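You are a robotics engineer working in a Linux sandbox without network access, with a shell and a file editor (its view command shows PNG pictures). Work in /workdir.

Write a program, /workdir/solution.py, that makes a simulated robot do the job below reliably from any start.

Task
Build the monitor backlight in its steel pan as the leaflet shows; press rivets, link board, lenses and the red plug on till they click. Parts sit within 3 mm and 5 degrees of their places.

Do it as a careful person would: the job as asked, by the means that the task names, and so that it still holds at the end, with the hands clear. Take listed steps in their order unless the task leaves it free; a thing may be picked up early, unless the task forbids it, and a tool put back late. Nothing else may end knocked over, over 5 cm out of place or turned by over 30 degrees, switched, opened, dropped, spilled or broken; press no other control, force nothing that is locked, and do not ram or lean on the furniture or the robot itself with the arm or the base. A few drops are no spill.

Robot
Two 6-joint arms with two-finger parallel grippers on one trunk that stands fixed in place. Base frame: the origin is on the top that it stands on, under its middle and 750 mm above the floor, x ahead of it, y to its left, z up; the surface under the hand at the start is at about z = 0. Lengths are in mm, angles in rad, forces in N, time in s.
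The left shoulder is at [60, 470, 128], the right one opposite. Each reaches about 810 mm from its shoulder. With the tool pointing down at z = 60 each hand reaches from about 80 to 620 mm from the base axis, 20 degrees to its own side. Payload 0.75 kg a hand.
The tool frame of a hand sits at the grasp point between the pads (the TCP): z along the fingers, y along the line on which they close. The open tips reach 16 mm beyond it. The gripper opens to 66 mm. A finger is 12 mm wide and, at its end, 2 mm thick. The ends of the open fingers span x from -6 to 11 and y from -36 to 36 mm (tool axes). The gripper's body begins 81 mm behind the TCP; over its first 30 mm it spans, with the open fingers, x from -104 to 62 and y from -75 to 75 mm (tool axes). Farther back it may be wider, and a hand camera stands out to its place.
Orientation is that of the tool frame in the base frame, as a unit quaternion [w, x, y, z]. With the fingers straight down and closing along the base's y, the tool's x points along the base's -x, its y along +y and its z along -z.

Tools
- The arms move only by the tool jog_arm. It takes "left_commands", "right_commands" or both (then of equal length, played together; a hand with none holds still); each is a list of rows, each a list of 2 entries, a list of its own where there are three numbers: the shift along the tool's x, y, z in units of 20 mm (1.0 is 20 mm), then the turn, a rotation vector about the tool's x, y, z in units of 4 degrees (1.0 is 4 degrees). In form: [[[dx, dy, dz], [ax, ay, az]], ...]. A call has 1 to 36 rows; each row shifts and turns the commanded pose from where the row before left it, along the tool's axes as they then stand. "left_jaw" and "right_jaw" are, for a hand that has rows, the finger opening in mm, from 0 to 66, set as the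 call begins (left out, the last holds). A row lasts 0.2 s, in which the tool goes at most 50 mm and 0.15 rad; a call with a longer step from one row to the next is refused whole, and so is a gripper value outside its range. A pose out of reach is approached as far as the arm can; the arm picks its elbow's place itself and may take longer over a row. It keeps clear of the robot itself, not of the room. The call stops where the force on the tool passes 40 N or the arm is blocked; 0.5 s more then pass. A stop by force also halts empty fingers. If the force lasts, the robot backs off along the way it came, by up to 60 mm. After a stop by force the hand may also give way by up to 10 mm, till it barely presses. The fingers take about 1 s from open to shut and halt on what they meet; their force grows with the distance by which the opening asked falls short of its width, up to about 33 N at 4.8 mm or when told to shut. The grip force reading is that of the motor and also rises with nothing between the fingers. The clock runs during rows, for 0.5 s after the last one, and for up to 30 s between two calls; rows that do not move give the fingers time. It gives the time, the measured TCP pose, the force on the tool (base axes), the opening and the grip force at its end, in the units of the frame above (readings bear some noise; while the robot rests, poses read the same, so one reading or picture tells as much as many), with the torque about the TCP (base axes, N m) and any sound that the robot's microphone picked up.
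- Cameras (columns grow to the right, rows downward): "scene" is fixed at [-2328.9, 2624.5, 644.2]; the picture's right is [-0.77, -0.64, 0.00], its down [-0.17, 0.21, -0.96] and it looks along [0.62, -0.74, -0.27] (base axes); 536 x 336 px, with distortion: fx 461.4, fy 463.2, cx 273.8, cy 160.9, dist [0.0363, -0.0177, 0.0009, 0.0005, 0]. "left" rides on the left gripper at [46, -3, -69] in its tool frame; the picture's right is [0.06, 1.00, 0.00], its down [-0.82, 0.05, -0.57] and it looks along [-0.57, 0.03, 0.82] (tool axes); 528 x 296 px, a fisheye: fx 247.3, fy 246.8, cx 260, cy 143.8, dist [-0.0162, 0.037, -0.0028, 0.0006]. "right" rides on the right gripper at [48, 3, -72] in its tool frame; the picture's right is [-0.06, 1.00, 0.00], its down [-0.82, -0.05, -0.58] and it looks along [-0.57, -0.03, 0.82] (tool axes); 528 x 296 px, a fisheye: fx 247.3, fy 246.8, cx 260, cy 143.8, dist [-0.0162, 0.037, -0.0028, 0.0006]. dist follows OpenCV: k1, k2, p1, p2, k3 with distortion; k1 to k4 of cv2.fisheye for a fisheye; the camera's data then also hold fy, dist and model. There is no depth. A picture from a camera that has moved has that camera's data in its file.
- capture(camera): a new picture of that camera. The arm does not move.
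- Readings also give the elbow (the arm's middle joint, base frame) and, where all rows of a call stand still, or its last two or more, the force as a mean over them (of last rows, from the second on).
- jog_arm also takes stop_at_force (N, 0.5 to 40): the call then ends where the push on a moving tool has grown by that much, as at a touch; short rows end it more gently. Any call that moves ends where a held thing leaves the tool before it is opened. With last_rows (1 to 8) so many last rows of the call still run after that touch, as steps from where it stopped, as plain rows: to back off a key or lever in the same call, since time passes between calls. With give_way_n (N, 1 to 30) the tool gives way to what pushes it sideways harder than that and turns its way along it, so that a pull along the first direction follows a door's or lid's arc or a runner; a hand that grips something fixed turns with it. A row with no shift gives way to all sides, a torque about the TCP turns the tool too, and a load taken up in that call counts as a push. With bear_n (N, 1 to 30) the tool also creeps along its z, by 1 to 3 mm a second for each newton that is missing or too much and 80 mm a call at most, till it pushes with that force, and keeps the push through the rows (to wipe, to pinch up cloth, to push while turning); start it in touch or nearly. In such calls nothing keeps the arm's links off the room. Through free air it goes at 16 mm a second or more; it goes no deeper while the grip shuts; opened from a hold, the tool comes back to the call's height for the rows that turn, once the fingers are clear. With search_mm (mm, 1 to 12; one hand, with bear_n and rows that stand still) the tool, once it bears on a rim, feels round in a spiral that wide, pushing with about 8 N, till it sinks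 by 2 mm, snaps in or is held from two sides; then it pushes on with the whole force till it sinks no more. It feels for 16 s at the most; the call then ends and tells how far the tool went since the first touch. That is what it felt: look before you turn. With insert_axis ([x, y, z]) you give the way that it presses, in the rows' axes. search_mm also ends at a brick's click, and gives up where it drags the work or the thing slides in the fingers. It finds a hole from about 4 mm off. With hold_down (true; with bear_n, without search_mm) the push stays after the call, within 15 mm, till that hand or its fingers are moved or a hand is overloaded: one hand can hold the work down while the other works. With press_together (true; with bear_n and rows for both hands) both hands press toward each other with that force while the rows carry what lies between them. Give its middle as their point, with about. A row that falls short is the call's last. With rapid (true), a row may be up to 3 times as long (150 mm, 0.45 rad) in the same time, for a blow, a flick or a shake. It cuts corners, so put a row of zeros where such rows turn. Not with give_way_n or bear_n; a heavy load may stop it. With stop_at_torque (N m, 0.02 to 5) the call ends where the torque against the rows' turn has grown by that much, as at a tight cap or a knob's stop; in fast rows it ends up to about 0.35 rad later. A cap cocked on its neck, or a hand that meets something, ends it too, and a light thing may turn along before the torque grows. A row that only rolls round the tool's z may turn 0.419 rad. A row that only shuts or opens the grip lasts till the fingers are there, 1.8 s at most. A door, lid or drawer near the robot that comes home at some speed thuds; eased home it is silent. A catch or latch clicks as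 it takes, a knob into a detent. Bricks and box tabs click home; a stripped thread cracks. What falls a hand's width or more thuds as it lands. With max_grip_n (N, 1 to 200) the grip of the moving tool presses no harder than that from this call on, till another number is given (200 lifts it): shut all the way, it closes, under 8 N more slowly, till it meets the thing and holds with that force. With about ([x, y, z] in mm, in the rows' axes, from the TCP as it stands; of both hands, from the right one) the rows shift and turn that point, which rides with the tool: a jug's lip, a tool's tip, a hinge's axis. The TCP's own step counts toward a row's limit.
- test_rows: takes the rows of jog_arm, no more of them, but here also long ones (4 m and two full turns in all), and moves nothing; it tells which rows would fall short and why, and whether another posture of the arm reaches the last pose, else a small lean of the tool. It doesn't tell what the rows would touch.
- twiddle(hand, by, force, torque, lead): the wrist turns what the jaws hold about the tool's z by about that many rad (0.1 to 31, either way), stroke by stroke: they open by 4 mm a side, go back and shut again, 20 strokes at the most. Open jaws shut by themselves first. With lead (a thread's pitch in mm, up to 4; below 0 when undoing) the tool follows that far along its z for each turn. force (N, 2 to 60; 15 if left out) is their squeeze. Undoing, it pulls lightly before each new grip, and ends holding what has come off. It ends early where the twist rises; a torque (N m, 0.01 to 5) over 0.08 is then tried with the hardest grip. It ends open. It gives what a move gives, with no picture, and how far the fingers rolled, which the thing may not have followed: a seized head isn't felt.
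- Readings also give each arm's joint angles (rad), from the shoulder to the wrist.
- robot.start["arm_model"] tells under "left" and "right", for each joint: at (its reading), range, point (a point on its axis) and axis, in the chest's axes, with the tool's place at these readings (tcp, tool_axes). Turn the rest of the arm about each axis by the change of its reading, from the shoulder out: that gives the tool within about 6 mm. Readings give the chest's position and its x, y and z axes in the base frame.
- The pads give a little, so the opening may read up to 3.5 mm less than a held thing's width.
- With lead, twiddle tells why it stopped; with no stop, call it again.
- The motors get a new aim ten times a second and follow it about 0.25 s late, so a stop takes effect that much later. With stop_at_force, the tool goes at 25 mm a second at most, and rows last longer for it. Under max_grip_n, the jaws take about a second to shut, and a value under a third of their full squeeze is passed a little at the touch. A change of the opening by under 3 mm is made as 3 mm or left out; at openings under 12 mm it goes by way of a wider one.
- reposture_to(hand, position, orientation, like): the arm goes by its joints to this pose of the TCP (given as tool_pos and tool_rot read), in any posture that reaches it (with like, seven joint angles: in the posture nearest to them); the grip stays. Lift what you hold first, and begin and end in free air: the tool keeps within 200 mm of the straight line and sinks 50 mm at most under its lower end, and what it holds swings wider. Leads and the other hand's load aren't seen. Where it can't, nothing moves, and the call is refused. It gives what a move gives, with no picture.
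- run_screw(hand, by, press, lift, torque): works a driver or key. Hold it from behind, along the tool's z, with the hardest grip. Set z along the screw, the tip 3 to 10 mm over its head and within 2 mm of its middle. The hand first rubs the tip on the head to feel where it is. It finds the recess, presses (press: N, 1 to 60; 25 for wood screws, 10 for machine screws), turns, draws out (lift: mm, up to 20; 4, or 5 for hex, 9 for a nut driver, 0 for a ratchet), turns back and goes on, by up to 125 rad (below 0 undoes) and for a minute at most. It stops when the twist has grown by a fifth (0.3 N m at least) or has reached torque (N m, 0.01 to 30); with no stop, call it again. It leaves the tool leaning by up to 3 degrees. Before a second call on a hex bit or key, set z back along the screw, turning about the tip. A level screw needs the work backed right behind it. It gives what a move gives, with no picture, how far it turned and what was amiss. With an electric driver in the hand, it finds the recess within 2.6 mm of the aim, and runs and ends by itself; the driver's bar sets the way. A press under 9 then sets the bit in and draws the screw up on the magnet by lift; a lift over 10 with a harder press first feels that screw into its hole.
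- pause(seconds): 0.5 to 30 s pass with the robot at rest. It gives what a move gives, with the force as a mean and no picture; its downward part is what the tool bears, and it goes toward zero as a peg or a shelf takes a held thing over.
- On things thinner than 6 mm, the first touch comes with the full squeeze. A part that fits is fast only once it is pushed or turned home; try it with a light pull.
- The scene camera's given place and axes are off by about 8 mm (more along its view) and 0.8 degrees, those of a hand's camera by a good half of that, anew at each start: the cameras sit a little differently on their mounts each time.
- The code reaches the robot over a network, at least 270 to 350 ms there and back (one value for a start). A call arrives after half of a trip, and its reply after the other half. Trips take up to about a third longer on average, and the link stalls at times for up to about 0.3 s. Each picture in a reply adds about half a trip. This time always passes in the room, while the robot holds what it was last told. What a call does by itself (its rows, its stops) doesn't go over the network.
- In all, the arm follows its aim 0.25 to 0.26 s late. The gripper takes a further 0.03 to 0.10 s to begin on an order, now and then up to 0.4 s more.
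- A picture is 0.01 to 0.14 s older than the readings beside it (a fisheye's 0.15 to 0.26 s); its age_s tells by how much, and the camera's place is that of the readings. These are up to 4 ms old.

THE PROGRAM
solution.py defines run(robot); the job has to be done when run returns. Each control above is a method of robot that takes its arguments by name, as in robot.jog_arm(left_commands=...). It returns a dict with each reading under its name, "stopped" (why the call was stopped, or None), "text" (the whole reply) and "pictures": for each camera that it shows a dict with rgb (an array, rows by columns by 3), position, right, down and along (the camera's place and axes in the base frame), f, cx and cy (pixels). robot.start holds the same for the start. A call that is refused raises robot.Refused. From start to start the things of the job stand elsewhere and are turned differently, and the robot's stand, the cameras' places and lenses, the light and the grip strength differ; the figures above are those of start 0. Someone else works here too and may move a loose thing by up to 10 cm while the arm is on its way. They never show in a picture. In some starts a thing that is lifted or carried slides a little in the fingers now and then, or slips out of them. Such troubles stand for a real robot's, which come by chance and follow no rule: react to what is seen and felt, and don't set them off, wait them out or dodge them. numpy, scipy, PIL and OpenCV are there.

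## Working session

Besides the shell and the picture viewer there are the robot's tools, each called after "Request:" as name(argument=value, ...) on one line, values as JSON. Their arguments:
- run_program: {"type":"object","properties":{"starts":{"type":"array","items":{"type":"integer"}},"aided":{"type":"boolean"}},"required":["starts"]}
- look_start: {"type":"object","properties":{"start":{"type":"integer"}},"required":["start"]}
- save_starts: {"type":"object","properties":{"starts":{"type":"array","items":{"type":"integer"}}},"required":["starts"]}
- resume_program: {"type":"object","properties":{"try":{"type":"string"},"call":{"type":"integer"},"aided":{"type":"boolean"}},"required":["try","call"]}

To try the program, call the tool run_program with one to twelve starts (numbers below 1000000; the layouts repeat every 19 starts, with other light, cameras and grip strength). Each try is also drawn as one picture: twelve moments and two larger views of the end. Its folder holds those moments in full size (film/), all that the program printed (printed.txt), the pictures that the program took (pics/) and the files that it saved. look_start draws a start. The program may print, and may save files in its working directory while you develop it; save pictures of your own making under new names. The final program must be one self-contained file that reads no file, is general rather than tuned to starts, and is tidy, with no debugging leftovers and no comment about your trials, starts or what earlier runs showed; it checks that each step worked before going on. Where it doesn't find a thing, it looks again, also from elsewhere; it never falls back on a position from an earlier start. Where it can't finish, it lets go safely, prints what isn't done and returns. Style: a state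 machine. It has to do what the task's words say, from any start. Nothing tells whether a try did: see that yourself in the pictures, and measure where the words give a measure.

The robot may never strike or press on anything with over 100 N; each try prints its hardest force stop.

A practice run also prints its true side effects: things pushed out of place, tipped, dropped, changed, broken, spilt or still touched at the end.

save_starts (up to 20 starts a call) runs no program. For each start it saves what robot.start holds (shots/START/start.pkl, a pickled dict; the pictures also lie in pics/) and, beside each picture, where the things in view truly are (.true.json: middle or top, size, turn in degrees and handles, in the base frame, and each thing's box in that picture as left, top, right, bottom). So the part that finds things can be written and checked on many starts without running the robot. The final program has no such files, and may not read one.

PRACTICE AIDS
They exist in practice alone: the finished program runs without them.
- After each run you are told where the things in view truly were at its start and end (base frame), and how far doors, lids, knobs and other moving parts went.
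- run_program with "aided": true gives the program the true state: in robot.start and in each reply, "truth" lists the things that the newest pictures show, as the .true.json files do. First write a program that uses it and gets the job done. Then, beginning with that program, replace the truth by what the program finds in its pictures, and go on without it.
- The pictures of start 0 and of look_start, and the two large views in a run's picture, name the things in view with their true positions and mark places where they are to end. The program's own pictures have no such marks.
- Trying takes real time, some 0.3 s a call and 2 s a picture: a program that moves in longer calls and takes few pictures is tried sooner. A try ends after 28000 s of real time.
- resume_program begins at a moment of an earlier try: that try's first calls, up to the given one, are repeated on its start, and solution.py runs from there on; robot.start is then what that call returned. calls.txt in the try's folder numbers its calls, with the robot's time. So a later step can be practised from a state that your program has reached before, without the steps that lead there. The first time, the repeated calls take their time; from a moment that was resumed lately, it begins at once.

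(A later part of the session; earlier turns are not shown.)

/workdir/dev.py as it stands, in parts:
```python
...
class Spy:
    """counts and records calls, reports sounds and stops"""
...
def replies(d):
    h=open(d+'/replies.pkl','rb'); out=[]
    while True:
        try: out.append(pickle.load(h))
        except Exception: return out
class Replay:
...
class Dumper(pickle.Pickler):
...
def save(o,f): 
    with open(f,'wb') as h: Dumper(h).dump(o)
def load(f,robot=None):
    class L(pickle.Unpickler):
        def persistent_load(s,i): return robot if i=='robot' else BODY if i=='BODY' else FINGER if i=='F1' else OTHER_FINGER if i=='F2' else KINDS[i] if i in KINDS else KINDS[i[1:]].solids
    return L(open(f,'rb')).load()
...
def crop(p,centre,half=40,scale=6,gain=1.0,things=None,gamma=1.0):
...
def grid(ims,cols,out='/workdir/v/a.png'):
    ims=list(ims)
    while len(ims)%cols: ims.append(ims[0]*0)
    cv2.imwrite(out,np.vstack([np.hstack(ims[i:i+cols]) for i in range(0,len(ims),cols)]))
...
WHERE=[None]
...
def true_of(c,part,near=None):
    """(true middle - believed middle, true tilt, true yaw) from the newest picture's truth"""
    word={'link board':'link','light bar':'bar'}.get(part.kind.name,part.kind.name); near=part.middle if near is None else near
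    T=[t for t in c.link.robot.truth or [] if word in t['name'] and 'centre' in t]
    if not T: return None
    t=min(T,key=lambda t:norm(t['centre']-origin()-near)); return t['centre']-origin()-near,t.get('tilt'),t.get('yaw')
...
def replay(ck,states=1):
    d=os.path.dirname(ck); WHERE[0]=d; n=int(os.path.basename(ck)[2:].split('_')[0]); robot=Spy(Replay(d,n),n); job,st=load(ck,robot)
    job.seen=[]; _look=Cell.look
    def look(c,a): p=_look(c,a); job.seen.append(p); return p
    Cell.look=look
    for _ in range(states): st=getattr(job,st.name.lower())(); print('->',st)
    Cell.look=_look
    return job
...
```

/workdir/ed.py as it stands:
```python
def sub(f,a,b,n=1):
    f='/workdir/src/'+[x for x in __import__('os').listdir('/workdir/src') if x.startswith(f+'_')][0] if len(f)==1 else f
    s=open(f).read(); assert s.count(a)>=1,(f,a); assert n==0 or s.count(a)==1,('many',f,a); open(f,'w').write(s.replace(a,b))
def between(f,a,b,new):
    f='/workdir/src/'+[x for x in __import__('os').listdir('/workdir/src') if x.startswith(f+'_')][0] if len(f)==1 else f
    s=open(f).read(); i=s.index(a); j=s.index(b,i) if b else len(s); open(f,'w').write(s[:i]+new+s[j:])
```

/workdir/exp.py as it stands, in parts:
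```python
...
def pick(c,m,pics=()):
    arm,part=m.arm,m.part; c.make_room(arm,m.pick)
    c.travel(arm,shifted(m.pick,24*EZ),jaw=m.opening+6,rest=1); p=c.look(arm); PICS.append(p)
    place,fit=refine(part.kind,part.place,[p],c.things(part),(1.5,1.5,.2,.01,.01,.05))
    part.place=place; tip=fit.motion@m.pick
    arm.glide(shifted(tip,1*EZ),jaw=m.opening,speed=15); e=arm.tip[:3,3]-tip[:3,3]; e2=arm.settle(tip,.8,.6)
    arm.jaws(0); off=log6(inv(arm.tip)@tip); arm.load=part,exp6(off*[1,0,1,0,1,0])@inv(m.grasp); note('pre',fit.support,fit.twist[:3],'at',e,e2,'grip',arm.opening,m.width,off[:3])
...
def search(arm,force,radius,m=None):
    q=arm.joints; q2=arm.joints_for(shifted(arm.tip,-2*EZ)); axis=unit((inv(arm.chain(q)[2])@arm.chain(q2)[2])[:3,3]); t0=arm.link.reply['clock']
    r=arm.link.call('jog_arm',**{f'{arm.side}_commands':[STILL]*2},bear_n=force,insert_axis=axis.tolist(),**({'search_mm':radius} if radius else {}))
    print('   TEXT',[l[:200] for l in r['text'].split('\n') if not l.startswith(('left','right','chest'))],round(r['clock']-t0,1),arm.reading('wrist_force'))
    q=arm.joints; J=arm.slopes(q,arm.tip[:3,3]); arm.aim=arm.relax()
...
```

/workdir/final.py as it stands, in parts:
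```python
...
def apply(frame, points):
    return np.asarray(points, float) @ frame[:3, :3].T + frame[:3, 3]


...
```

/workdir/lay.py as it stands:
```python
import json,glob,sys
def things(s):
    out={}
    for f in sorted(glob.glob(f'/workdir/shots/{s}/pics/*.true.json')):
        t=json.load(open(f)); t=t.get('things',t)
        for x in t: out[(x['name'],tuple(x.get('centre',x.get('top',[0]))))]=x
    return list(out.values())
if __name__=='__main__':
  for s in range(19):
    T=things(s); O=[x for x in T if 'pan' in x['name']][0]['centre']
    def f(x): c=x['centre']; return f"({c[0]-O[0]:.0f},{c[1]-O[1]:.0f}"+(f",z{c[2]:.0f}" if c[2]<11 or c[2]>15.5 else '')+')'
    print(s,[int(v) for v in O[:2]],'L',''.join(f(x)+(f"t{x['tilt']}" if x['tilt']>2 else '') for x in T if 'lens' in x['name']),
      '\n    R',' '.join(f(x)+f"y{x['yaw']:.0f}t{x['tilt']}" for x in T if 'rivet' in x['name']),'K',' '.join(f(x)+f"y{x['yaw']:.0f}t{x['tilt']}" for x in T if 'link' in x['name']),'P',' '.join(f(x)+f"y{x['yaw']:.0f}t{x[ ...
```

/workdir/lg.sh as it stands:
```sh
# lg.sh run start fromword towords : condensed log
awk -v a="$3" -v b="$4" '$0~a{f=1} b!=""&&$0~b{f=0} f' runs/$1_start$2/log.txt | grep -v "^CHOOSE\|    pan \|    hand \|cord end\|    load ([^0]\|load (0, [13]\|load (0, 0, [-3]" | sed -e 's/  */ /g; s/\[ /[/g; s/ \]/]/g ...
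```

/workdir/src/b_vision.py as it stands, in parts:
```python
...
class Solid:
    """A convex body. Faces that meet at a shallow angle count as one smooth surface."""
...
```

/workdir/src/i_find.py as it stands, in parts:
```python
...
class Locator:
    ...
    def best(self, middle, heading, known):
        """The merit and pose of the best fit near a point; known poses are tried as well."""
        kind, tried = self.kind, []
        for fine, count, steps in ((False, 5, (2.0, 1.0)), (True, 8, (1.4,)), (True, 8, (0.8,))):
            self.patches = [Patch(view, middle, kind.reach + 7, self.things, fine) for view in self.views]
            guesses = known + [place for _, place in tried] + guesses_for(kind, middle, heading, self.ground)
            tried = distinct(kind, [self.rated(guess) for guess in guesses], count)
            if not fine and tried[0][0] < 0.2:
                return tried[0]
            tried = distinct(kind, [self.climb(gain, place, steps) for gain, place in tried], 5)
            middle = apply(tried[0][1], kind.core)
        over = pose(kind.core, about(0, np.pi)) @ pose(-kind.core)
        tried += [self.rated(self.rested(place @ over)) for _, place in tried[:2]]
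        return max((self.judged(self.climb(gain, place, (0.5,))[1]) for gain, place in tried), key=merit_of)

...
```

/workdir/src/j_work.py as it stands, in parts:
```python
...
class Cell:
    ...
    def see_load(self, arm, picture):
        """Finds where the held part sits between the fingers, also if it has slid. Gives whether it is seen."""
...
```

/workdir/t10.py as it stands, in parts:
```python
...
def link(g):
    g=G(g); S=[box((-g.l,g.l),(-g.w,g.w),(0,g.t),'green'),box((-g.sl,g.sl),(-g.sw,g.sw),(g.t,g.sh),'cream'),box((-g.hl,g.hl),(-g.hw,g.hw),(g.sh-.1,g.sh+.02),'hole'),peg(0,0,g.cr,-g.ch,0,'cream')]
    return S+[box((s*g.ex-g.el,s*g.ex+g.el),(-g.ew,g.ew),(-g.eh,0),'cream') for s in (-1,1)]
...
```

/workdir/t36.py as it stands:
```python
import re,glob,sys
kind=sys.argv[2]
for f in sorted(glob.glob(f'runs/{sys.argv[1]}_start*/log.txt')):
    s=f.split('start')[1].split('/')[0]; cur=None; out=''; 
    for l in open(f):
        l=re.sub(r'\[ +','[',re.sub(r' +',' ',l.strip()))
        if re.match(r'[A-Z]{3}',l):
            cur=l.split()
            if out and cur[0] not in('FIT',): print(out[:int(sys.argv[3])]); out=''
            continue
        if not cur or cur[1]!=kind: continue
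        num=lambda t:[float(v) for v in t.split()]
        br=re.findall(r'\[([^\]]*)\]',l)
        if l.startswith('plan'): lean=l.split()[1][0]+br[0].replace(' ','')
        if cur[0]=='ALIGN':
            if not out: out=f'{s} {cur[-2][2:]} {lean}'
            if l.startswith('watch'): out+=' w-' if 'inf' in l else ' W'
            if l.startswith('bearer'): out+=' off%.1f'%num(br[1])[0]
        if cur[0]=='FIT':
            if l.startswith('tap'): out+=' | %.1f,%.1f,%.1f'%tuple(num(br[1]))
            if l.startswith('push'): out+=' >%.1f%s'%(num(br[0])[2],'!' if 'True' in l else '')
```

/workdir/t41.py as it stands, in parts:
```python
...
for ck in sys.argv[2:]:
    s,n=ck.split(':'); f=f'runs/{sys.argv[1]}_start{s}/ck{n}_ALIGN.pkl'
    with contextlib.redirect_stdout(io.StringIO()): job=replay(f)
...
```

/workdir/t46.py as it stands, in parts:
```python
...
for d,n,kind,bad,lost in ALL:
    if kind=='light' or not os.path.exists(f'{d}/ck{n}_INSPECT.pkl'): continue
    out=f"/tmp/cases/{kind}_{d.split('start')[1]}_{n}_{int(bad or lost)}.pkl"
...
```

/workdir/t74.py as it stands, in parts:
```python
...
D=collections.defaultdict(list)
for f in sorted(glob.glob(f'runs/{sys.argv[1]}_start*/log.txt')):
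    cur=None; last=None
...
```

```bash
cd /workdir && python3 - <<'EOF'
from ed import *
sub('i','''            if not fine and tried[0][0] < 0.2:
''','''            if not fine and tried[0][0] < 0.2 and kind is not BAR:      # a bar is hardly lighter than the pan
''')
EOF
cat > t75.py <<'EOF'
from dev import *
import contextlib
for s in sys.argv[2:]:
    d=f'runs/{sys.argv[1]}_start{s}'; L=open(d+'/log.txt').read().split('\n')
    ns=[re.search(r'n=(\d+)',b)[1] for a,b in zip([l for l in L if l[:3].isupper()],[l for l in L if l[:3].isupper()][1:]) if a.startswith('CHECK light') and b.startswith('INSPECT')] if (re:=__import__('re')) else 0
    for n in ns:
        o=io.StringIO(); t=time.time()
        with contextlib.redirect_stdout(o): job=replay(f'{d}/ck{n}_INSPECT.pkl')
        print(s,n,round(time.time()-t),[l.strip()[10:] for l in o.getvalue().split('\n') if 'seen' in l],o.getvalue().split('\n')[-2])
EOF
python3 t75.py 030 76 78 79 82 83 88 91 92 93
```

```text
76 96 2 [' bar [34.59 -0.54 19.51] 0.88 [0. 0. 1.]'] -> State.CHOOSE
78 70 2 [' bar [33.39 -0.12 19.93] 0.92 [-0.01  0.    1.  ]'] -> State.CHOOSE
78 98 2 [' bar [-34.79  -0.38  19.74] 0.7 [-0.02  0.    1.  ]'] -> State.CHOOSE
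79 101 2 [' bar [34.15  0.07 19.76] 0.82 [ 0.01 -0.    1.  ]'] -> State.CHOOSE
82 78 2 [' bar [34.51 -0.48 19.67] 0.95 [0.01 0.   1.  ]'] -> State.CHOOSE
82 106 2 [' bar [-33.94  -0.35  19.66] 0.73 [0.01 0.   1.  ]'] -> State.CHOOSE
83 70 2 [' bar [33.51 -0.23 19.81] 0.9 [ 0. -0.  1.]'] -> State.CHOOSE
83 98 2 [' bar [-33.7   -0.23  19.73] 0.72 [-0.01  0.    1.  ]'] -> State.CHOOSE
88 74 4 [' bar [34.29  0.28 19.99] 0.74 [ 0.01 -0.    1.  ]', ' bar [34.29  0.28 19.99] 0.76 [ 0.01 -0.    1.  ]'] -> State.CHOOSE
88 102 3 [' bar [-34.55   0.76  19.69] 0.73 [-0.01  0.    1.  ]'] -> State.CHOOSE
91 70 3 [' bar [33.77 -0.12 19.8 ] 0.92 [-0.  0.  1.]'] -> State.CHOOSE
91 98 3 [' bar [-34.23  -0.38  19.52] 0.69 [-0.01  0.    1.  ]'] -> State.CHOOSE
92 70 3 [' bar [34.43 -0.18 19.87] 0.92 [0.01 0.   1.  ]'] -> State.CHOOSE
92 101 3 [' bar [-33.45  -0.35  19.69] 0.71 [0. 0. 1.]'] -> State.CHOOSE
93 102 3 [' bar [34.47 -0.48 19.76] 0.85 [ 0.01 -0.    1.  ]'] -> State.CHOOSE
93 178 5 [' bar [-33.65  -0.59  19.66] 0.73 [ 0.03 -0.    1.  ]', ' bar [-33.64  -0.6   19.65] 0.74 [ 0.03 -0.    1.  ]'] -> State.CHOOSE
```

```bash
cd /workdir && for s in 86 89; do grep -v "lower \|load (" runs/030_start$s/log.txt | awk '/INSPECT plug/{f=1} /AUDIT/{f=0} f' | sed -e 's/  */ /g; s/\[ /[/g; s/ \]/]/g; s/ cpu [0-9.]*//; s/ t=[0-9.]*//; s/ False$//; s/np.float64//g' | grep -v "cord end\|trial" | awk '/^[A-Z][A-Z]/{printf "\n%s",$0;next}{printf " |%s",$0}' | cut -c1-420; done
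```

```text
INSPECT plug n=583 | seen plug [49.96 141.21 13.17] 2.46 [-0.51 0.86 0.02] | seen plug [58.27 148.62 17.53] -0.32 [0.51 0.7 0.5] | belief [50. 141.2 13.2] tilt 89 truth [0. 0.8 -0.2] 90
GRASP plug n=591 | plan left True 4.53 [-49, 40] 30.8 [-0.14 91.48 34.79] | confirm 0.95 99 1.43 [0.16 0.05 0.18] | at [-1.72 -1.63 0.56] | at [0.59 -0.4 0.23] | grip 16.6 17.8
ALIGN plug n=604 | held 4 0.89 [-0.74 0.01 1.51 -0.04 6.14 0.08] | bearer 0.8 164 [-0.12 -0.06 -0.02] off [-0.12 -0.06 -0.02] | tilt 0 | belief [0. 94.2 48.5] tilt 7 truth [-0. -1.2 0.5] 1
FIT plug n=609 | tap [0. 0.] [0.02 0.24 5.95] | tap [0. -0.4] [0.66 -1.55 6.41] | tap [-0.2 -0.4] [0.22 -0.44 6.11] | tap [-0.8 0.] [-0.09 -0.03 6.16] | tap [-1. 0.2] [-0.74 0.26 6.2] | tap [1. 0.6] [2.7 1.08 6.28] | tap [0.8 0.8] [0.99 0.92 5.87]
ALIGN plug n=640 | held 0 0.94 [0.06 -0.41 0.35 -0.06 2.11 -0.01] | bearer 0.49 169 [0.05 -0. -0.] off [-0.06 -0.06 -0.02] | tilt 0 | belief [0.6 93.4 52.8] tilt 2 truth [0.4 -1.4 1.2] 6
FIT plug n=645 | tap [0. 0.] [0.59 0.25 5.73] | tap [-0.4 -0.2] [0.27 0.38 5.75] | tap [-0.4 -0.4] [0.49 -0.63 5.95] | tap [-0.6 -0.2] [0.78 -0.7 5.65] | tap [-0.8 0.] [-0.98 0.4 5.62] | tap [-0.6 -0.6] [0.23 -1.21 5.76] | tap [-0.8 -0.6] [-0.42 -0.95 5.94]
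ALIGN plug n=679 | held 0 0.94 [-0.34 0.18 0.05 -0.04 1.64 -0.08] | bearer 0.7 148 [0.05 -0.07 -0.01] off [-0.01 -0.12 -0.03] | tilt 0 | belief [1.1 92.1 49.6] tilt 2 truth [-0.1 -1.1 1.4] 8
FIT plug n=684 | tap [0. 0.] [-0.3 -0.33 5.5] | tap [0.2 0.4] [0.81 -0.11 5.35] | tap [-0.2 0.6] [0.16 0.87 5.39] | tap [-0.8 0.2] [0.89 -0.24 5.44] | tap [-0.8 0.2] [-0.65 0.3 5.27]
PUSH plug n=704 | push 16 [-0.62 0.35 5.19] | push 23 [-0.53 0.27 5.16]
ALIGN plug n=706 | held 0 0.96 [0.61 -0.13 -0.15 -0.01 -1.13 0.02] | bearer 0.77 148 [-0. -0.06 0.01] off [-0.01 -0.19 -0.02] | tilt 0 | belief [1. 92.3 52.9] tilt 1 truth [0. -1.3 1.1] 8
FIT plug n=711 | tap [0. 0.] [0.95 -0.01 5.81] | tap [-0.2 0.] [0.94 -0.69 5.82] | tap [-0.4 0.] [0.27 0.27 5.7] | tap [-0.6 -0.2] [0.16 0.09 5.61] | tap [-0.8 -0.2] [-0.6 -0.27 5.89] | tap [-0.6 1.] [0.57 2.33 5.01]
PUSH plug n=737 | push 16 [0.44 2.36 4.91] | [call 739] {'heard': 'snap'} | push 23 [0.04 1.89 -0.66] True
CHECK plug n=742 | belief [0.3 91.4 37.8] tilt 0 truth [0.7 0.6 0.2] 2
CHOOSE n=742

INSPECT plug n=516 | seen plug [48.83 140.1 13.28] 2.4 [-0.9 0.43 0.01] | seen plug [54. 158.06 17.53] -0.46 [0. 0.87 0.5] | belief [48.8 140.1 13.3] tilt 90 truth [0.2 -0.1 -0.3] 90
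GRASP plug n=522 | plan left True 5.07 [-50, 40] 23.8 [0.56 92.5 35.02] | confirm 0.98 102 1.33 [0.17 -0.19 0.13] | at [-0.38 -1.1 -0.5] | grip 16.9 17.8
ALIGN plug n=531 | held 1 0.83 [0.75 0.19 0.9 0.08 7.71 -0.31] | bearer 0.76 177 [-0.05 -0.06 -0.03] off [-0.05 -0.06 -0.03] | tilt 0 | belief [1.5 94.9 49.7] tilt 8 truth [-0.5 -0.9 0.3] 1
FIT plug n=536 | tap [0. 0.] [0.85 2.09 5.52] | tap [0. 0.] [0.2 0.34 5.96] | tap [-0.2 -0.4] [-0.45 -0.47 6.1] | tap [0.6 -0.4] [0.17 -0.96 6.11] | tap [-0.6 0.6] [0.38 0.7 5.88] | tap [-1. 0.4] [-0.09 1.64 4.66]
PUSH plug n=563 | push 16 [-0.32 1.53 2.32] | [call 565] {'heard': 'snap'} | push 23 [-0.36 1.39 -0.82] True
CHECK plug n=568 | belief [0.5 92.5 37.9] tilt 0 truth [-0.5 0.5 0.1] 1
CHOOSE n=568
```

```bash
cd /workdir && cat t41.py; grep "load (" runs/030_start89/log.txt | tail -8 | cut -c1-120; cat > t76.py <<'EOF'
from dev import *
import contextlib
ims=[]
for a in sys.argv[2:]:
    s,n=a.split(':'); f=glob.glob(f'runs/{sys.argv[1]}_start{s}/ck{n}_*.pkl')[0]
    j0,_=load(f,None); h0=j0.arm.hold.copy()
    with contextlib.redirect_stdout(io.StringIO()): job=replay(f)
    p=job.seen[0]; arm=job.arm; k=job.part.kind; c=apply(arm.tip@arm.hold,k.core)
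    ims+=[crop(p,c,44,4,gamma=.8),crop(p,c,44,4,gamma=.8,things=[(k.solids,arm.tip@h0)]),crop(p,c,44,4,gamma=.8,things=[(k.solids,arm.tip@arm.hold)])]
grid(ims,3)
EOF
python3 t76.py 030 89:531 86:604
```

```text
from dev import *
import contextlib
ims=[]
for ck in sys.argv[2:]:
    s,n=ck.split(':'); f=f'runs/{sys.argv[1]}_start{s}/ck{n}_ALIGN.pkl'
    with contextlib.redirect_stdout(io.StringIO()): job=replay(f)
    a=job.arm; hand=[(so,a.tip@pl) for so,pl in fingers(a.opening)]
    for p in job.seen:
        k=norm(p.frame[:3,3]-job.part.middle)/105; p.hiding=[]
        ims.append(crop(p,job.part.middle,53/k,3*k,gamma=.6)[:316,:316])
        ims.append(crop(p,job.part.middle,53/k,3*k,gamma=.6,things=[job.part.thing,job.seat.on.part.thing]+hand)[:316,:316])
grid(ims,4)
    load (0, 0, 0) 0.8 0.28 [0.75 0.19 0.17] [ 0.01 -2.37 -0.13]
    load (2.5, 1.3, 0) 0.83 0.36 [-1.9   0.21 -0.05] [ 0.08  7.71 -0.31]
    load (-2.5, -1.3, 0) 0.4 -0.41 [-1.35 -0.36 -0.48] [ 0.08  4.45 -0.55]
    load (0, 3, 0) 0.81 0.26 [-0.35  0.14 -0.68] [ 0.03 -2.7  -0.12]
    load (0, 0, 4) 0.51 -0.16 [-1.01  0.06 -0.11] [-0.14  0.86  0.86]
    load (0, 0, -4) 0.86 0.05 [0.22 0.59 0.1 ] [ 0.29 -0.24 -0.11]
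    load (0, 1, 8) 0.52 -0.04 [-0.61  0.2  -0.79] [ 0.08  2.62 -0.26]
    load (0, 1, -8) 0.62 -0.11 [ 0.25  0.65 -0.12] [ 0.01 -1.15 -0.72]
```

View /workdir/v/a.png

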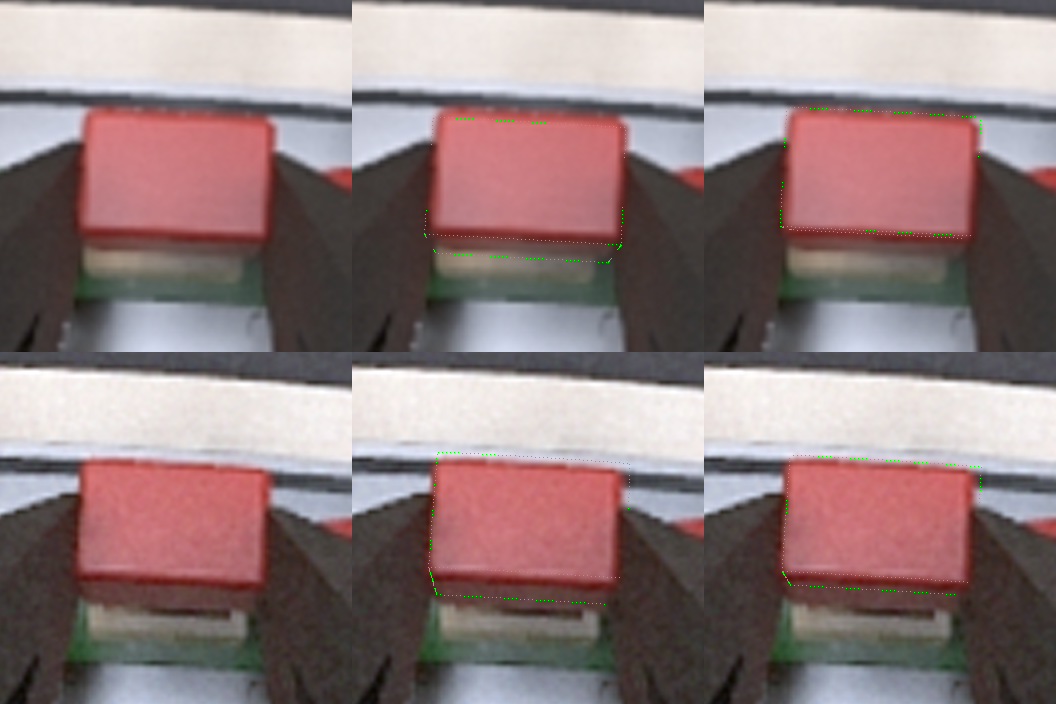

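```bash
cd /workdir && python3 - <<'EOF'
import lay
for t in lay.things(1):
    if any(w in t['name'] for w in ('plug','rivet','link','lens')): print({k:v for k,v in t.items() if k!='box'})
EOF
cat t10.py | head -50; ls runs/029_start{62,65,66,68,75,57} runs/030_start{86,89,90} | grep -c ALIGN
```

```text
{'name': 'round lens', 'centre': [286.0, -125.0, 12.0], 'size': [17.0, 17.0, 10.0], 'yaw': -83.0, 'tilt': 0, 'foot_top_z': [7.0, 17.0]}
{'name': 'round lens', 'centre': [429.0, -213.0, 12.0], 'size': [17.0, 17.0, 10.0], 'yaw': 165.0, 'tilt': 0, 'foot_top_z': [7.0, 17.0]}
{'name': 'round lens', 'centre': [362.0, -284.0, 5.0], 'size': [17.0, 17.0, 10.0], 'yaw': 62.0, 'tilt': 0, 'foot_top_z': [0.0, 10.0]}
{'name': 'black push rivet', 'centre': [407.0, -139.0, 13.0], 'size': [12.0, 12.0, 16.0], 'yaw': -56.0, 'tilt': 91, 'foot_top_z': [6.0, 20.0]}
{'name': 'round lens', 'centre': [457.0, 119.0, 12.0], 'size': [17.0, 17.0, 10.0], 'yaw': -137.0, 'tilt': 0, 'foot_top_z': [7.0, 17.0]}
{'name': 'round lens', 'centre': [456.0, -263.0, 12.0], 'size': [17.0, 17.0, 10.0], 'yaw': 61.0, 'tilt': 0, 'foot_top_z': [7.0, 17.0]}
{'name': 'round lens', 'centre': [334.0, -244.0, 12.0], 'size': [17.0, 17.0, 10.0], 'yaw': 25.0, 'tilt': 0, 'foot_top_z': [7.0, 17.0]}
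{'name': 'black push rivet', 'centre': [312.0, -294.0, 6.0], 'size': [12.0, 12.0, 16.0], 'yaw': -92.0, 'tilt': 91, 'foot_top_z': [-1.0, 13.0]}
{'name': 'green link board', 'centre': [238.0, -180.0, 15.0], 'size': [16.0, 88.0, 17.0], 'yaw': 0.0, 'tilt': 0, 'foot_top_z': [7.0, 24.0]}
{'name': 'red power plug', 'centre': [381.0, 187.0, 13.0], 'size': [12.0, 18.0, 20.0], 'yaw': 153.0, 'tilt': 90, 'foot_top_z': [7.0, 19.0]}
from dev import *
from geo import bundle
o=pickle.load(open('runs/011_start0/out.pkl','rb')); o2=pickle.load(open('runs/011_start12/out.pkl','rb'))
def G(g): return type('G',(),g)
def lens(g): g=G(g); return [lathe(0,0,[(g.R,0),(g.R,g.h1),(g.R-.5,g.h2),(6.5,g.h3),(3.5,g.H)],'lens')]
def rivet(g): g=G(g); return [lathe(0,0,[(g.R,0),(g.R,g.H)],'black'),lathe(0,0,[(g.r-.6,-g.L),(g.r,1-g.L),(g.r,0)],'black')]
def link(g):
    g=G(g); S=[box((-g.l,g.l),(-g.w,g.w),(0,g.t),'green'),box((-g.sl,g.sl),(-g.sw,g.sw),(g.t,g.sh),'cream'),box((-g.hl,g.hl),(-g.hw,g.hw),(g.sh-.1,g.sh+.02),'hole'),peg(0,0,g.cr,-g.ch,0,'cream')]
    return S+[box((s*g.ex-g.el,s*g.ex+g.el),(-g.ew,g.ew),(-g.eh,0),'cream') for s in (-1,1)]
def plug(g): g=G(g); return [box((-g.l,g.l),(-g.w,g.w),(0,g.h),'red'),box((-g.nl,g.nl),(-g.nw,g.nw),(-g.nh,0),'cream')]
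def bar(g):
    g=G(g); S=[box((-g.w,g.w),(-g.l,g.l),(0,g.t),'white'),box((-g.bw,g.bw),(g.by-g.bt,g.by+g.bt),(g.t,g.bh),'brass')]
    S+=[peg(0,y,g.hr,g.t-.1,g.t+.02,'hole') for y in (g.h1,g.h2)]
    for y in (g.l0,g.l1,g.l2): S+=[lathe(0,y,[(g.r,g.t),(g.r,g.ph)],'white'),box((-g.ys,g.ys),(y-g.ys,y+g.ys),(g.pt-.1,g.pt+.02),'yellow')]
    return S
def start(shape,pics,guesses,fixed):
    res=[]
    for T in guesses:
        f=Fit(pics,[(shape,T)],fixed,T,(3,3,3,.2,.2,.2),((3,4),(2,4),(1,3),(1,2))); res.append((f.support,f.motion@T))
    res.sort(key=lambda r:-r[0]); print([round(r[0],2) for r in res[:8]]); return res[0][1]
def refine(name,fn,g,sets,fixed=FIXED):
    pics=[]; g=dict(g); names=list(g)
    for k,(ps,guesses) in enumerate(sets):
        T=start(fn(g),ps,guesses,fixed)
        for p in ps: p.key=k; p.T=T; p.fixed=fixed
        pics+=ps; g.update({f'p{k}_{i}':0. for i in range(6)})
    place=lambda g,p:p.T@exp6(np.array([g[f'p{p.key}_{i}'] for i in range(6)])*[1,1,1,.03,.03,.03])
    import io,contextlib; b=io.StringIO()
    with contextlib.redirect_stdout(b): g=bundle(pics,list(range(len(pics))),lambda g,p:[(fn(g),place(g,p))],g,list(g),(.1,.1,.1,.0005,.0005,.0005),6,2,gs=.7)
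    b=b.getvalue().split('\n'); print(name,b[-3],' '.join(x for x in b[-2].split() if '_' not in x))
    for ps,_ in sets: T=place(g,ps[0]); print('   at',T[:3,3],'z axis',T[:3,2])
    return [(p,[(fn(g),place(g,p))]) for p in pics]
Y=lambda n:[about(2,a) for a in np.arange(n)*2*np.pi/n]
a=refine('lens',lens,dict(R=8.5,h1=6,h2=7.5,h3=9,H=10),[(o['lens'],[pose((33,-232,7))])])
b=refine('rivet',rivet,dict(R=6,H=9,r=2,L=7),[(o['rivet'],[pose((50,-141,13),r@about(1,np.pi/2))@pose((0,0,-1)) for r in Y(12)])])
c=refine('plug',plug,dict(l=9,w=6,h=13,nl=6,nw=2,nh=7),[(o['plug'],[pose((52,140,13),r@about(0,np.pi/2))@pose((0,0,-3)) for r in Y(12)])])
d=refine('link',link,dict(l=44,w=8,t=1.6,sl=9.5,sw=5.7,sh=9,hl=6.2,hw=2.4,cr=5.3,ch=7.5,ex=34,el=6.3,ew=4.4,eh=7.5),[(o['link'],[pose((-82,-280,14.5))]),(o2['link'],[pose((-18,-362,8),r@about(0,109*DEG)) for r in Y(36)])])
e=refine('bar',bar,dict(w=9.1,l=100,t=2.4,bw=2.9,by=92,bt=.9,bh=7.6,hr=1.9,h1=70,h2=-88,l0=46,l1=-9.5,l2=-65,r=3.9,ph=5,pt=6,ys=1.9),[(o['bar']+o['bar2'],[FIXED[1][1]])],[FIXED[0]])
ims=[crop(p,t[0][1][:3,3]+4*EZ,30,5,1.2,t,gamma=.8) for p,t in a]+[crop(p,(-55,185,20),30,5,.9,t) for p,t in e[:2]]
ims+=[crop(p,(50,-141,13),30,5,2,t,gamma=.7) for p,t in b]+[crop(p,(52,140,13),37.5,4,1.1,t,gamma=.8) for p,t in c]
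ims+=[crop(p,t[0][1][:3,3],50,3,1.1,t,gamma=.8) for p,t in d[::2]]
grid(ims,6)
136
```

```bash
cd /workdir && python3 t36.py 029 plug 200; for s in 57 62 65 66 68 75; do awk '/^ALIGN plug/{f=1;next} /^[A-Z][A-Z]/{f=0} f&&/held|belief/' runs/029_start$s/log.txt | head -2 | sed 's/  */ /g; s/cpu.*//' | paste - - | sed "s/^/$s/"; done
```

```text
57 842 r-47,40 W off-0.0
62 541 r39,-50 W off0.1 | 0.5,0.6,8.1 >5.1 >0.8!
65 614 l-49,40 w- off0.0 | 0.3,-0.7,6.5 >1.1!
66 545 l-50,40 w- off0.0 | -1.4,-0.7,6.5 >6.2 | 0.2,-0.2,6.5 >5.7 | 0.5,1.9,7.4 >7.2 | -0.4,-0.2,5.8 >3.6 >0.2!
68 800 r40,-50 W off-0.1 | 1.0,0.3,6.8 >3.7 >1.9 >1.5 >-1.5
75 573 l-34,40 w- off0.0
75 674 l40,-30 W off-0.0 | 0.8,-1.5,7.3 >7.1 | -0.1,0.3,8.2 >8.3 | 0.9,-1.1,7.2 >7.2 | -0.9,0.1,7.8 >7.9 | 0.8,-0.4,6.9 >6.7
75 703 l40,-30 w- off0.0 | 0.0,0.6,6.0 >6.1 | 0.0,-1.4,5.3 >2.9 >-0.7!
57 belief [ 2.8 86.3 48. ] tilt 29 truth [ 0.2 1.7 -3. ] 19 	
62 belief [-1.5 90.9 48.1] tilt 0 truth [-0.5 -0.9 -1.1] 2 	
65 belief [-0.1 93.1 52. ] tilt 2 truth [-0.9 -0.1 -1. ] 1 	
66 belief [ 1. 94.6 51. ] tilt 2 truth [ 0. -0.6 -1. ] 1 	
68 belief [-2.4 91.9 45.9] tilt 2 truth [ 0.4 0.1 -0.9] 2 	
75 belief [ 0.3 91.9 50.6] tilt 12 truth [-0.3 0.1 0.4] 14 	 belief [ 0.9 91.2 50. ] tilt 3 truth [-1.9 1.8 -1. ] 2 
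```

```bash
cd /workdir && mkdir -p /tmp/held && cat > t77.py <<'EOF'
"""cache the picture + truth of every ALIGN of a run: /tmp/held/kind_start_n_k.pkl (k = round)"""
from dev import *
import re,contextlib
for d in sorted(glob.glob(f'/workdir/runs/{sys.argv[1]}_start*')):
    s=d.split('start')[1]; WHERE[0]=d; k=0
    for l in open(d+'/log.txt'):
        if l.startswith('GRASP'): k=0
        if l.startswith('ALIGN'):
            k+=1; n=int(re.search(r'n=(\d+)',l)[1]); kind=l.split()[1]
            if kind not in sys.argv[2:] or k>3: continue
            R=[e for e in replies(d) if e[0]>n]; i=next((i for i,e in enumerate(R) if e[1]=='capture'),None)
            if i is None or i>7: continue
            robot=Spy(Replay(d,R[i][0]-1),n); job,st=load(f'{d}/ck{n}_ALIGN.pkl',robot)
            job.cell.link.readings.update({a:b for a,b in R[i-1][3].items() if a.startswith(('left_','right_'))})
            if R[i][2]['camera']!=job.arm.side: continue
            p=job.cell.look(job.arm); job.part.place=job.arm.tip@job.arm.hold; e=true_of(job.cell,job.part)
            job.pictures=[]; job.cord=None; job.cell.floor=None
            if e: save((job,p,e[0]+job.part.middle,e[1],e[2]),f'/tmp/held/{kind}_{s}_{n}_{k}.pkl')
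EOF
(python3 t77.py 029 plug rivet lens link &  python3 t77.py 030 plug rivet lens link; wait); ls /tmp/held | cut -d_ -f1 | uniq -c
cat > t78.py <<'EOF'
from dev import *
import contextlib
def evaluate(kind,show=True,pick=None):
    out=[]
    for f in sorted(glob.glob(f'/tmp/held/{kind}_*')):
        if pick and not pick(f): continue
        job,p,mid,tilt,yaw=load(f,None); arm=job.arm; k=job.part.kind; prior=arm.tip@arm.hold
        with contextlib.redirect_stdout(io.StringIO()) as o: ok=job.cell.see_load(arm,p)
        pl=arm.tip@arm.hold; T=lambda q:np.arccos(np.clip(q[2,2],-1,1))/DEG; h=o.getvalue().split('\n')[-2].split()
        out.append((f,T(pl)-tilt,apply(pl,k.middle)-mid))
        if show: print(os.path.basename(f)[:-4].ljust(16),'lean %3.0f'%(np.arctan2(arm.tip[2,0],-arm.tip[2,2])/DEG),'tilt prior %2.0f est %2.0f true %2d'%(T(prior),T(pl),tilt),'err',(apply(pl,k.middle)-mid).round(1),'prior err',(apply(prior,k.middle)-mid).round(1),h[1:3])
    e=np.array([np.r_[o[1],o[2]] for o in out]); print(kind,len(e),'rms',np.sqrt((e**2).mean(0)),'mean',e.mean(0)); return out
if __name__=='__main__': evaluate(sys.argv[1],len(sys.argv)<3)
EOF
python3 t78.py plug
```

```text
     71 lens
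      9 link
     12 plug
     78 rivet
plug_57_842_1    lean  40 tilt prior  0 est 14 true 18 err [ 0.8 -1.5  0.4] prior err [1.  2.3 1.9] ['5', '0.68']
plug_62_541_1    lean -50 tilt prior  0 est  8 true  1 err [0.6 1.5 0.6] prior err [0.4 1.4 0.6] ['0', '0.71']
plug_65_614_1    lean  40 tilt prior  0 est  2 true  1 err [0.9 0.1 1. ] prior err [0.8 0.3 0.2] ['0', '0.83']
plug_66_545_1    lean  41 tilt prior  1 est  6 true  1 err [ 0.2  2.4 -0.4] prior err [0.1 1.  0.5] ['4', '0.94']
plug_68_800_1    lean -50 tilt prior  0 est  3 true  1 err [ 0.4  1.2 -0.3] prior err [ 0.2 -0.3 -1. ] ['0', '0.8']
plug_75_573_1    lean  41 tilt prior  1 est 12 true 14 err [ 0.4 -0.1 -0.5] prior err [ 0.2  1.4 -0.3] ['0', '0.92']
plug_75_674_1    lean -30 tilt prior  0 est  2 true  2 err [ 0.1 -2.5 -1.5] prior err [-0.3 -1.8 -0.4] ['0', '0.92']
plug_75_703_2    lean -28 tilt prior  0 est  3 true  2 err [ 0.5 -1.9 -0.5] prior err [ 1.9 -1.7  1.5] ['0', '0.83']
plug_86_604_1    lean  40 tilt prior  0 est  7 true  1 err [ 0.   1.2 -0.5] prior err [0.  0.2 0.8] ['4', '0.87']
plug_86_640_2    lean  33 tilt prior  0 est  2 true  6 err [-0.4  1.4 -1.2] prior err [ 0.   0.8 -1.1] ['0', '0.94']
plug_86_679_3    lean  31 tilt prior  0 est  2 true  8 err [ 0.1  1.1 -1.4] prior err [-0.1  1.2 -1.3] ['0', '0.94']
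plug_89_531_1    lean  40 tilt prior  0 est  2 true  1 err [ 0.5 -0.9 -0.1] prior err [ 0.3 -1.3 -0.4] ['0', '0.8']
plug 12 rms [4.01 0.49 1.5  0.84] mean [ 0.57  0.35  0.16 -0.38]
```

```bash
cd /workdir && cat > t79.py <<'EOF'
from t78 import *
def rounded(l,w,h,r,steps):
    pts=[]
    a=np.linspace(0,np.pi/2,steps+1); D=[(np.cos(p)*np.cos(q),np.cos(p)*np.sin(q),np.sin(p)) for p in a for q in a] if steps>1 else np.eye(3)
    for s in [(x,y,z) for x in(-1,1) for y in(-1,1) for z in(-1,1)]:
        pts+=[np.array(s)*(np.array([l,w,h/2])-r+r*np.array(d))+(0,0,h/2) for d in D]
    return Solid(np.unique(np.round(pts,6),axis=0),'red')
old=PLUG.solids[0]
if __name__=='__main__':
  for args in [(9,6,13,1,1),(9,6,13,.6,1),(9,6,13,1.2,3),(9,6,13,.8,3),(8.9,5.75,12.8,.8,1)]:
    PLUG.solids[0]=rounded(*args); print(args,end=' '); o=evaluate('plug',False); print('   ',np.array([e[1] for e in o]).round(0),np.array([e[2][1] for e in o]).round(1))
EOF
python3 t79.py
```

```text
(9, 6, 13, 1, 1) plug 12 rms [5.16 0.41 0.89 0.98] mean [-0.53  0.22  0.09  0.2 ]
    [-13.   8.   2.   2.   1.  -6.   2.   2.   1.  -2.  -5.   1.] [-0.6  1.8  0.4  0.7 -0.2 -0.1 -1.2 -0.6 -0.7  1.3  0.9 -0.7]
(9, 6, 13, 0.6, 1) plug 12 rms [5.24 0.41 1.28 1.14] mean [-1.8   0.24 -0.05 -0.93]
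    [-17.   0.  -1.  -0.  -0.  -4.   2.   2.   2.  -1.  -3.  -0.] [-1.5  1.7  0.7  1.2  0.6  0.2 -2.3 -1.6 -0.7  1.9 -0.2 -0.4]
(9, 6, 13, 1.2, 3) plug 12 rms [8.02 0.49 1.35 1.09] mean [ 0.27  0.34  0.25 -0.43]
    [-18.   6.  -1.  -1.   1.  -3.  -1.   3.   3.  -2.  -4.  19.] [-0.4  1.7  0.5  0.9  0.5 -0.  -2.5 -1.1  0.1  0.1  0.1  3.2]
(9, 6, 13, 0.8, 3) plug 12 rms [5.67 0.5  1.57 1.26] mean [-1.12  0.35  0.1  -0.72]
    [-17.   1.   0.   0.  -0.  -5.   1.   6.   4.  -2.  -4.   1.] [-0.3  4.1  0.6  1.   0.5  0.2 -2.8 -1.3 -1.1  0.1 -0.   0.2]
(8.9, 5.75, 12.8, 0.8, 1) plug 12 rms [5.64 0.37 1.27 0.85] mean [2.34 0.19 0.5  0.52]
    [-2.  5. 10.  9.  0. -7.  1.  1.  1.  1. -3. 10.] [-1.6  1.6  1.9  2.2 -0.3  0.2 -0.7 -0.2 -0.7  1.6  1.2  0.9]
```

```bash
cd /workdir && cat > t80.py <<'EOF'
from t79 import *
PLUG.solids[0]=rounded(9,6,13,1,1); ims=[]
for n in sys.argv[1:]:
    job,p,mid,tilt,yaw=load(glob.glob(f'/tmp/held/{n}*')[0],None); arm=job.arm; k=job.part.kind
    with contextlib.redirect_stdout(io.StringIO()) as o: ok=job.cell.see_load(arm,p)
    pl=arm.tip@arm.hold; c=apply(pl,k.middle)
    ims+=[crop(p,c,38,4,gamma=.8),crop(p,c,38,4,gamma=.8,things=[(k.solids,pl)])]
grid(ims,4)
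EOF
python3 t80.py plug_57 plug_62 plug_66 plug_68 plug_75_573 plug_75_674
```

```text
(no output)
```

View /workdir/v/a.png

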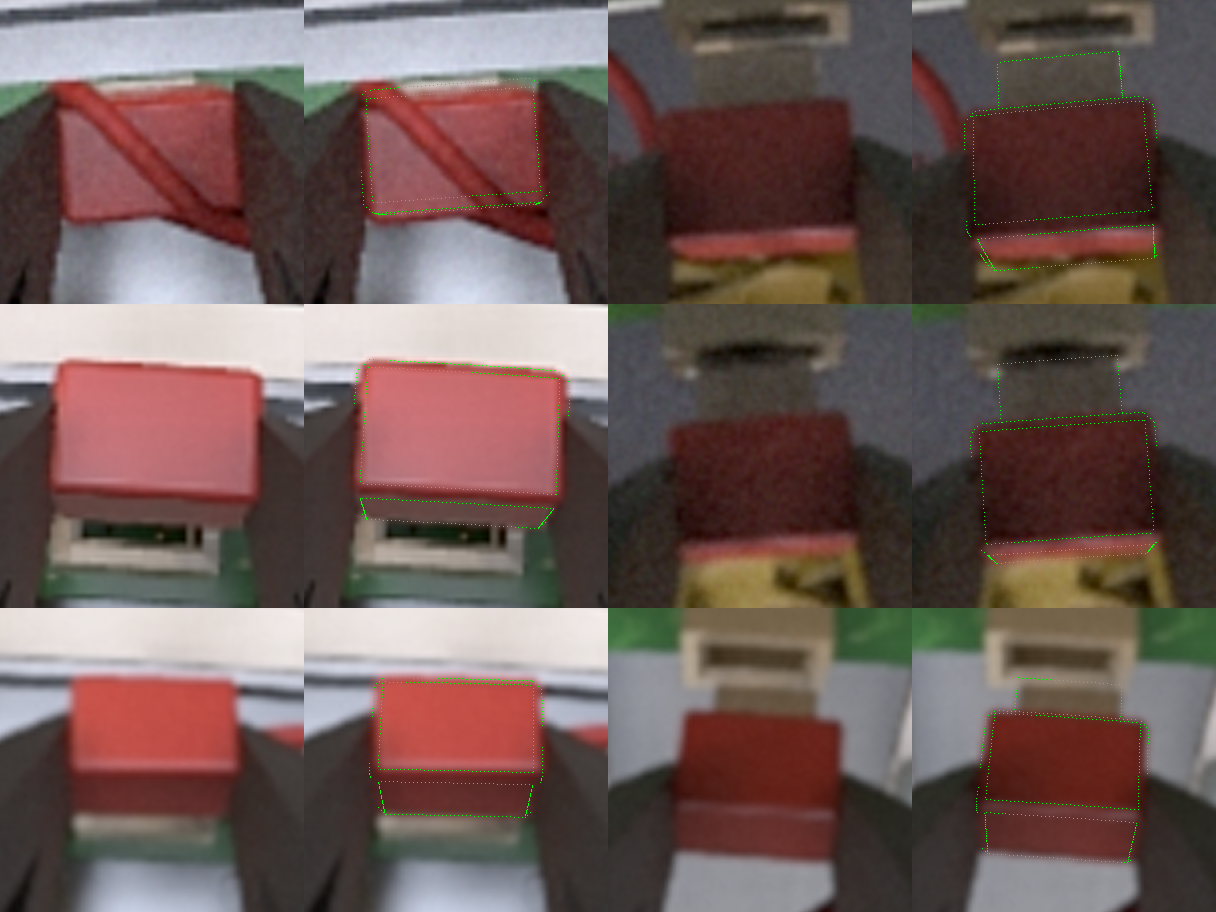

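```bash
cd /workdir && (python3 t78.py rivet > /tmp/r.txt & python3 t78.py lens > /tmp/l.txt; python3 t78.py link | tail -1; wait); for f in r l; do awk '{d=$7-$9; if (d>3.5||d<-3.5||$9>5) print}' /tmp/$f.txt | sed 's/  */ /g' | cut -c1-130| head -24; tail -1 /tmp/$f.txt; done
```

```text
link 9 rms [0.63 0.65 0.65 0.65] mean [-0.18  0.43  0.3   0.09]
rivet_57_125_1 lean 0 tilt prior 0 est 5 true 2 err [ 0.2 0. -0.7] prior err [-0.2 -0.2 -1.9] ['0', '0.85']
rivet_57_194_1 lean 10 tilt prior 0 est 7 true 16 err [ 0.7 -0.9 -4.3] prior err [-1. -0.8 -0.3] ['3', '0.62']
rivet_57_250_1 lean 10 tilt prior 0 est 7 true 10 err [-0.3 -0.4 -1.7] prior err [-0.6 -0.2 -1.5] ['0', '0.52']
rivet_57_310_1 lean -51 tilt prior 0 est 2 true 2 err [ 2.1 -1.4 0.2] prior err [ 1.5 -1. -1. ] ['0', '0.76']
rivet_57_376_1 lean 40 tilt prior 0 est 2 true 2 err [ 0.7 -0.9 -2.9] prior err [ 0.9 -0.9 -1.9] ['0', '0.84']
rivet_60_148_1 lean -50 tilt prior 0 est 2 true 1 err [ 0.5 -1.1 0.3] prior err [ 0.5 -1. 0.6] ['0', '0.65']
rivet_62_146_1 lean -51 tilt prior 1 est 4 true 1 err [-1.1 1.4 0.1] prior err [-1. 1. -0.2] ['0', '0.78']
rivet_62_209_1 lean 40 tilt prior 1 est 7 true 3 err [ 0.1 0.9 -2.8] prior err [-1.1 0.2 -1. ] ['0', '0.86']
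rivet_64_130_1 lean -50 tilt prior 1 est 3 true 2 err [ 2.6 -0.3 -0.4] prior err [ 2.3 -0. 1.3] ['0', '0.74']
rivet_65_117_1 lean 40 tilt prior 0 est 8 true 5 err [ 1.1 -0.4 -2.8] prior err [ 2. -1.2 -1.6] ['0', '0.86']
rivet_65_157_1 lean -51 tilt prior 1 est 3 true 2 err [ 1.8 -0.7 0.2] prior err [ 0.8 -0.5 -0.4] ['0', '0.64']
rivet_66_127_1 lean -51 tilt prior 1 est 1 true 1 err [ 1. -1. -0.] prior err [ 1. -0.6 1.5] ['0', '0.65']
rivet_66_183_1 lean -50 tilt prior 0 est 2 true 1 err [ 1.7 -1.2 -0.5] prior err [ 0.8 -0.2 -0.7] ['0', '0.71']
rivet_68_186_1 lean -50 tilt prior 0 est 1 true 1 err [-0.6 0.6 -1.9] prior err [-1. 0.8 -0.6] ['0', '0.59']
rivet_68_264_1 lean -50 tilt prior 1 est 8 true 2 err [ 0.4 -0.8 -1.2] prior err [ 0.3 0.1 -0.3] ['0', '0.64']
rivet_68_296_1 lean -50 tilt prior 0 est 5 true 1 err [-1. -0. -0.8] prior err [-1. 0.4 -0.2] ['0', '0.64']
rivet_68_354_1 lean 40 tilt prior 0 est 0 true 3 err [ 0.3 -0.3 -2.9] prior err [ 0.2 -0.4 -1.4] ['0', '0.8']
rivet_71_168_1 lean -50 tilt prior 0 est 6 true 0 err [-0.5 0.1 -0.1] prior err [-0.1 -0.4 0.4] ['0', '0.76']
rivet_71_206_1 lean -50 tilt prior 1 est 6 true 1 err [ 1.4 -0.9 1.3] prior err [ 1.1 -0.6 1.5] ['0', '0.57']
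rivet_71_231_2 lean -44 tilt prior 1 est 1 true 5 err [ 1.2 -1.1 0.3] prior err [ 0.8 -0.9 -0.6] ['0', '0.74']
rivet_71_264_1 lean 0 tilt prior 0 est 1 true 6 err [ 0.8 1. -0.8] prior err [ 0.5 0.6 -1.9] ['0', '0.65']
rivet_71_344_1 lean -21 tilt prior 0 est 9 true 6 err [ 1.1 -2. -1.4] prior err [-0.2 0.2 -3.8] ['0', '0.68']
rivet_71_349_2 lean -11 tilt prior 0 est 0 true 3 err [ 1. -0.8 -1.6] prior err [ 0.9 -1. -1.9] ['0', '0.71']
rivet_71_354_3 lean -11 tilt prior 0 est 1 true 3 err [ 1.1 -1.2 -2. ] prior err [ 1.2 -1. -2.1] ['0', '0.72']
rivet 78 rms [87.46  0.94  0.81  3.43] mean [-43.68   0.39  -0.17  -2.14]
lens_57_463_1 lean -50 tilt prior 0 est 10 true 8 err [ 0.5 -1. 0.5] prior err [-0.3 -2. 0.2] ['0', '0.69']
lens_57_490_1 lean -10 tilt prior 0 est 4 true 4 err [ 1. -0. -0.3] prior err [ 0.4 -2.1 -1.1] ['0', '0.66']
lens_57_515_1 lean 10 tilt prior 0 est 4 true 10 err [ 0.4 0.5 -1.8] prior err [-0. -0.1 -2.5] ['0', '0.68']
lens_57_607_1 lean 0 tilt prior 0 est 0 true 3 err [ 0.1 -0.4 -0.1] prior err [-0.1 -1. -0.4] ['0', '0.69']
lens_57_640_1 lean 40 tilt prior 0 est 25 true 53 err [ 1.2 -1.1 -1.1] prior err [ 1.6 -1.5 0.7] ['6', '0.7']
lens_57_666_2 lean 45 tilt prior 0 est 27 true 58 err [ 0.5 -0.7 -0.9] prior err [ 0.4 -0.2 0.6] ['6', '0.74']
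lens_57_691_3 lean 46 tilt prior 0 est 27 true 58 err [ 1. -1.7 -0.6] prior err [ 0.9 -1.2 0.9] ['6', '0.64']
lens_57_720_1 lean -30 tilt prior 0 est 24 true 42 err [ 3.8 1.3 -1.2] prior err [ 1.9 0.6 -0.4] ['7', '0.78']
lens_57_746_1 lean -20 tilt prior 0 est 0 true 5 err [ 1.1 0.9 -1.2] prior err [ 0.9 0.8 -1.9] ['0', '0.66']
lens_62_271_1 lean -10 tilt prior 0 est 6 true 2 err [-0.4 0.1 1.4] prior err [-1. -0.8 -1.3] ['2', '0.69']
lens_62_296_1 lean -0 tilt prior 0 est 15 true 6 err [ 1.6 0.7 -1.5] prior err [ 0.2 -0.2 -1.2] ['6', '0.72']
lens_62_327_1 lean -0 tilt prior 0 est 0 true 4 err [ 0.2 -0.2 0.4] prior err [-0.2 -0.1 0.2] ['0', '0.59']
lens_62_355_1 lean 0 tilt prior 0 est 2 true 6 err [ 0.4 0. -1.5] prior err [-0.4 -0.7 -1.9] ['0', '0.76']
lens_62_386_1 lean -10 tilt prior 0 est 26 true 3 err [-0.1 -0.1 -2. ] prior err [-0.4 0.7 -1.1] ['6', '0.51']
lens_62_414_1 lean 0 tilt prior 0 est 1 true 6 err [ 0. 0.7 -1.3] prior err [-0.2 -0.6 -1.6] ['0', '0.69']
lens_62_443_1 lean -10 tilt prior 0 est 1 true 2 err [-0.2 0.2 -0.9] prior err [ 0.1 0.2 -0.6] ['0', '0.59']
lens_62_510_1 lean 0 tilt prior 0 est 1 true 3 err [-0.1 0.6 -0.4] prior err [0. 0.3 0.4] ['0', '0.66']
lens_65_209_1 lean -10 tilt prior 0 est 1 true 1 err [ 1.1 -1.1 -0.3] prior err [ 1.1 -0.5 -0.7] ['0', '0.42']
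lens_65_279_1 lean -20 tilt prior 0 est 2 true 1 err [ 0.4 -0.2 -0.1] prior err [ 0.1 -0.2 -0.4] ['0', '0.76']
lens_65_305_1 lean -10 tilt prior 0 est 0 true 5 err [ 0.2 0.6 -0.3] prior err [ 0.2 0.3 -0.8] ['0', '0.48']
lens_65_331_1 lean 0 tilt prior 0 est 2 true 8 err [ 0.1 0.1 -0.2] prior err [ 0.2 -0.9 -0.4] ['0', '0.49']
lens_65_362_1 lean -50 tilt prior 0 est 32 true 88 err [ 2.5 -0.9 0.4] prior err [-1.1 0.9 0.5] ['7', '0.87']
lens_65_387_2 lean -14 tilt prior 0 est 1 true 39 err [ 1.8 -1. -1.9] prior err [ 2.1 -1. -1.3] ['0', '0.72']
lens_65_412_3 lean -15 tilt prior 0 est 2 true 37 err [ 2.6 -0.8 -2.3] prior err [ 2.5 -0.7 -2. ] ['0', '0.91']
lens 71 rms [15.39  0.96  0.62  1.2 ] mean [-5.59  0.54 -0.12 -0.51]
```

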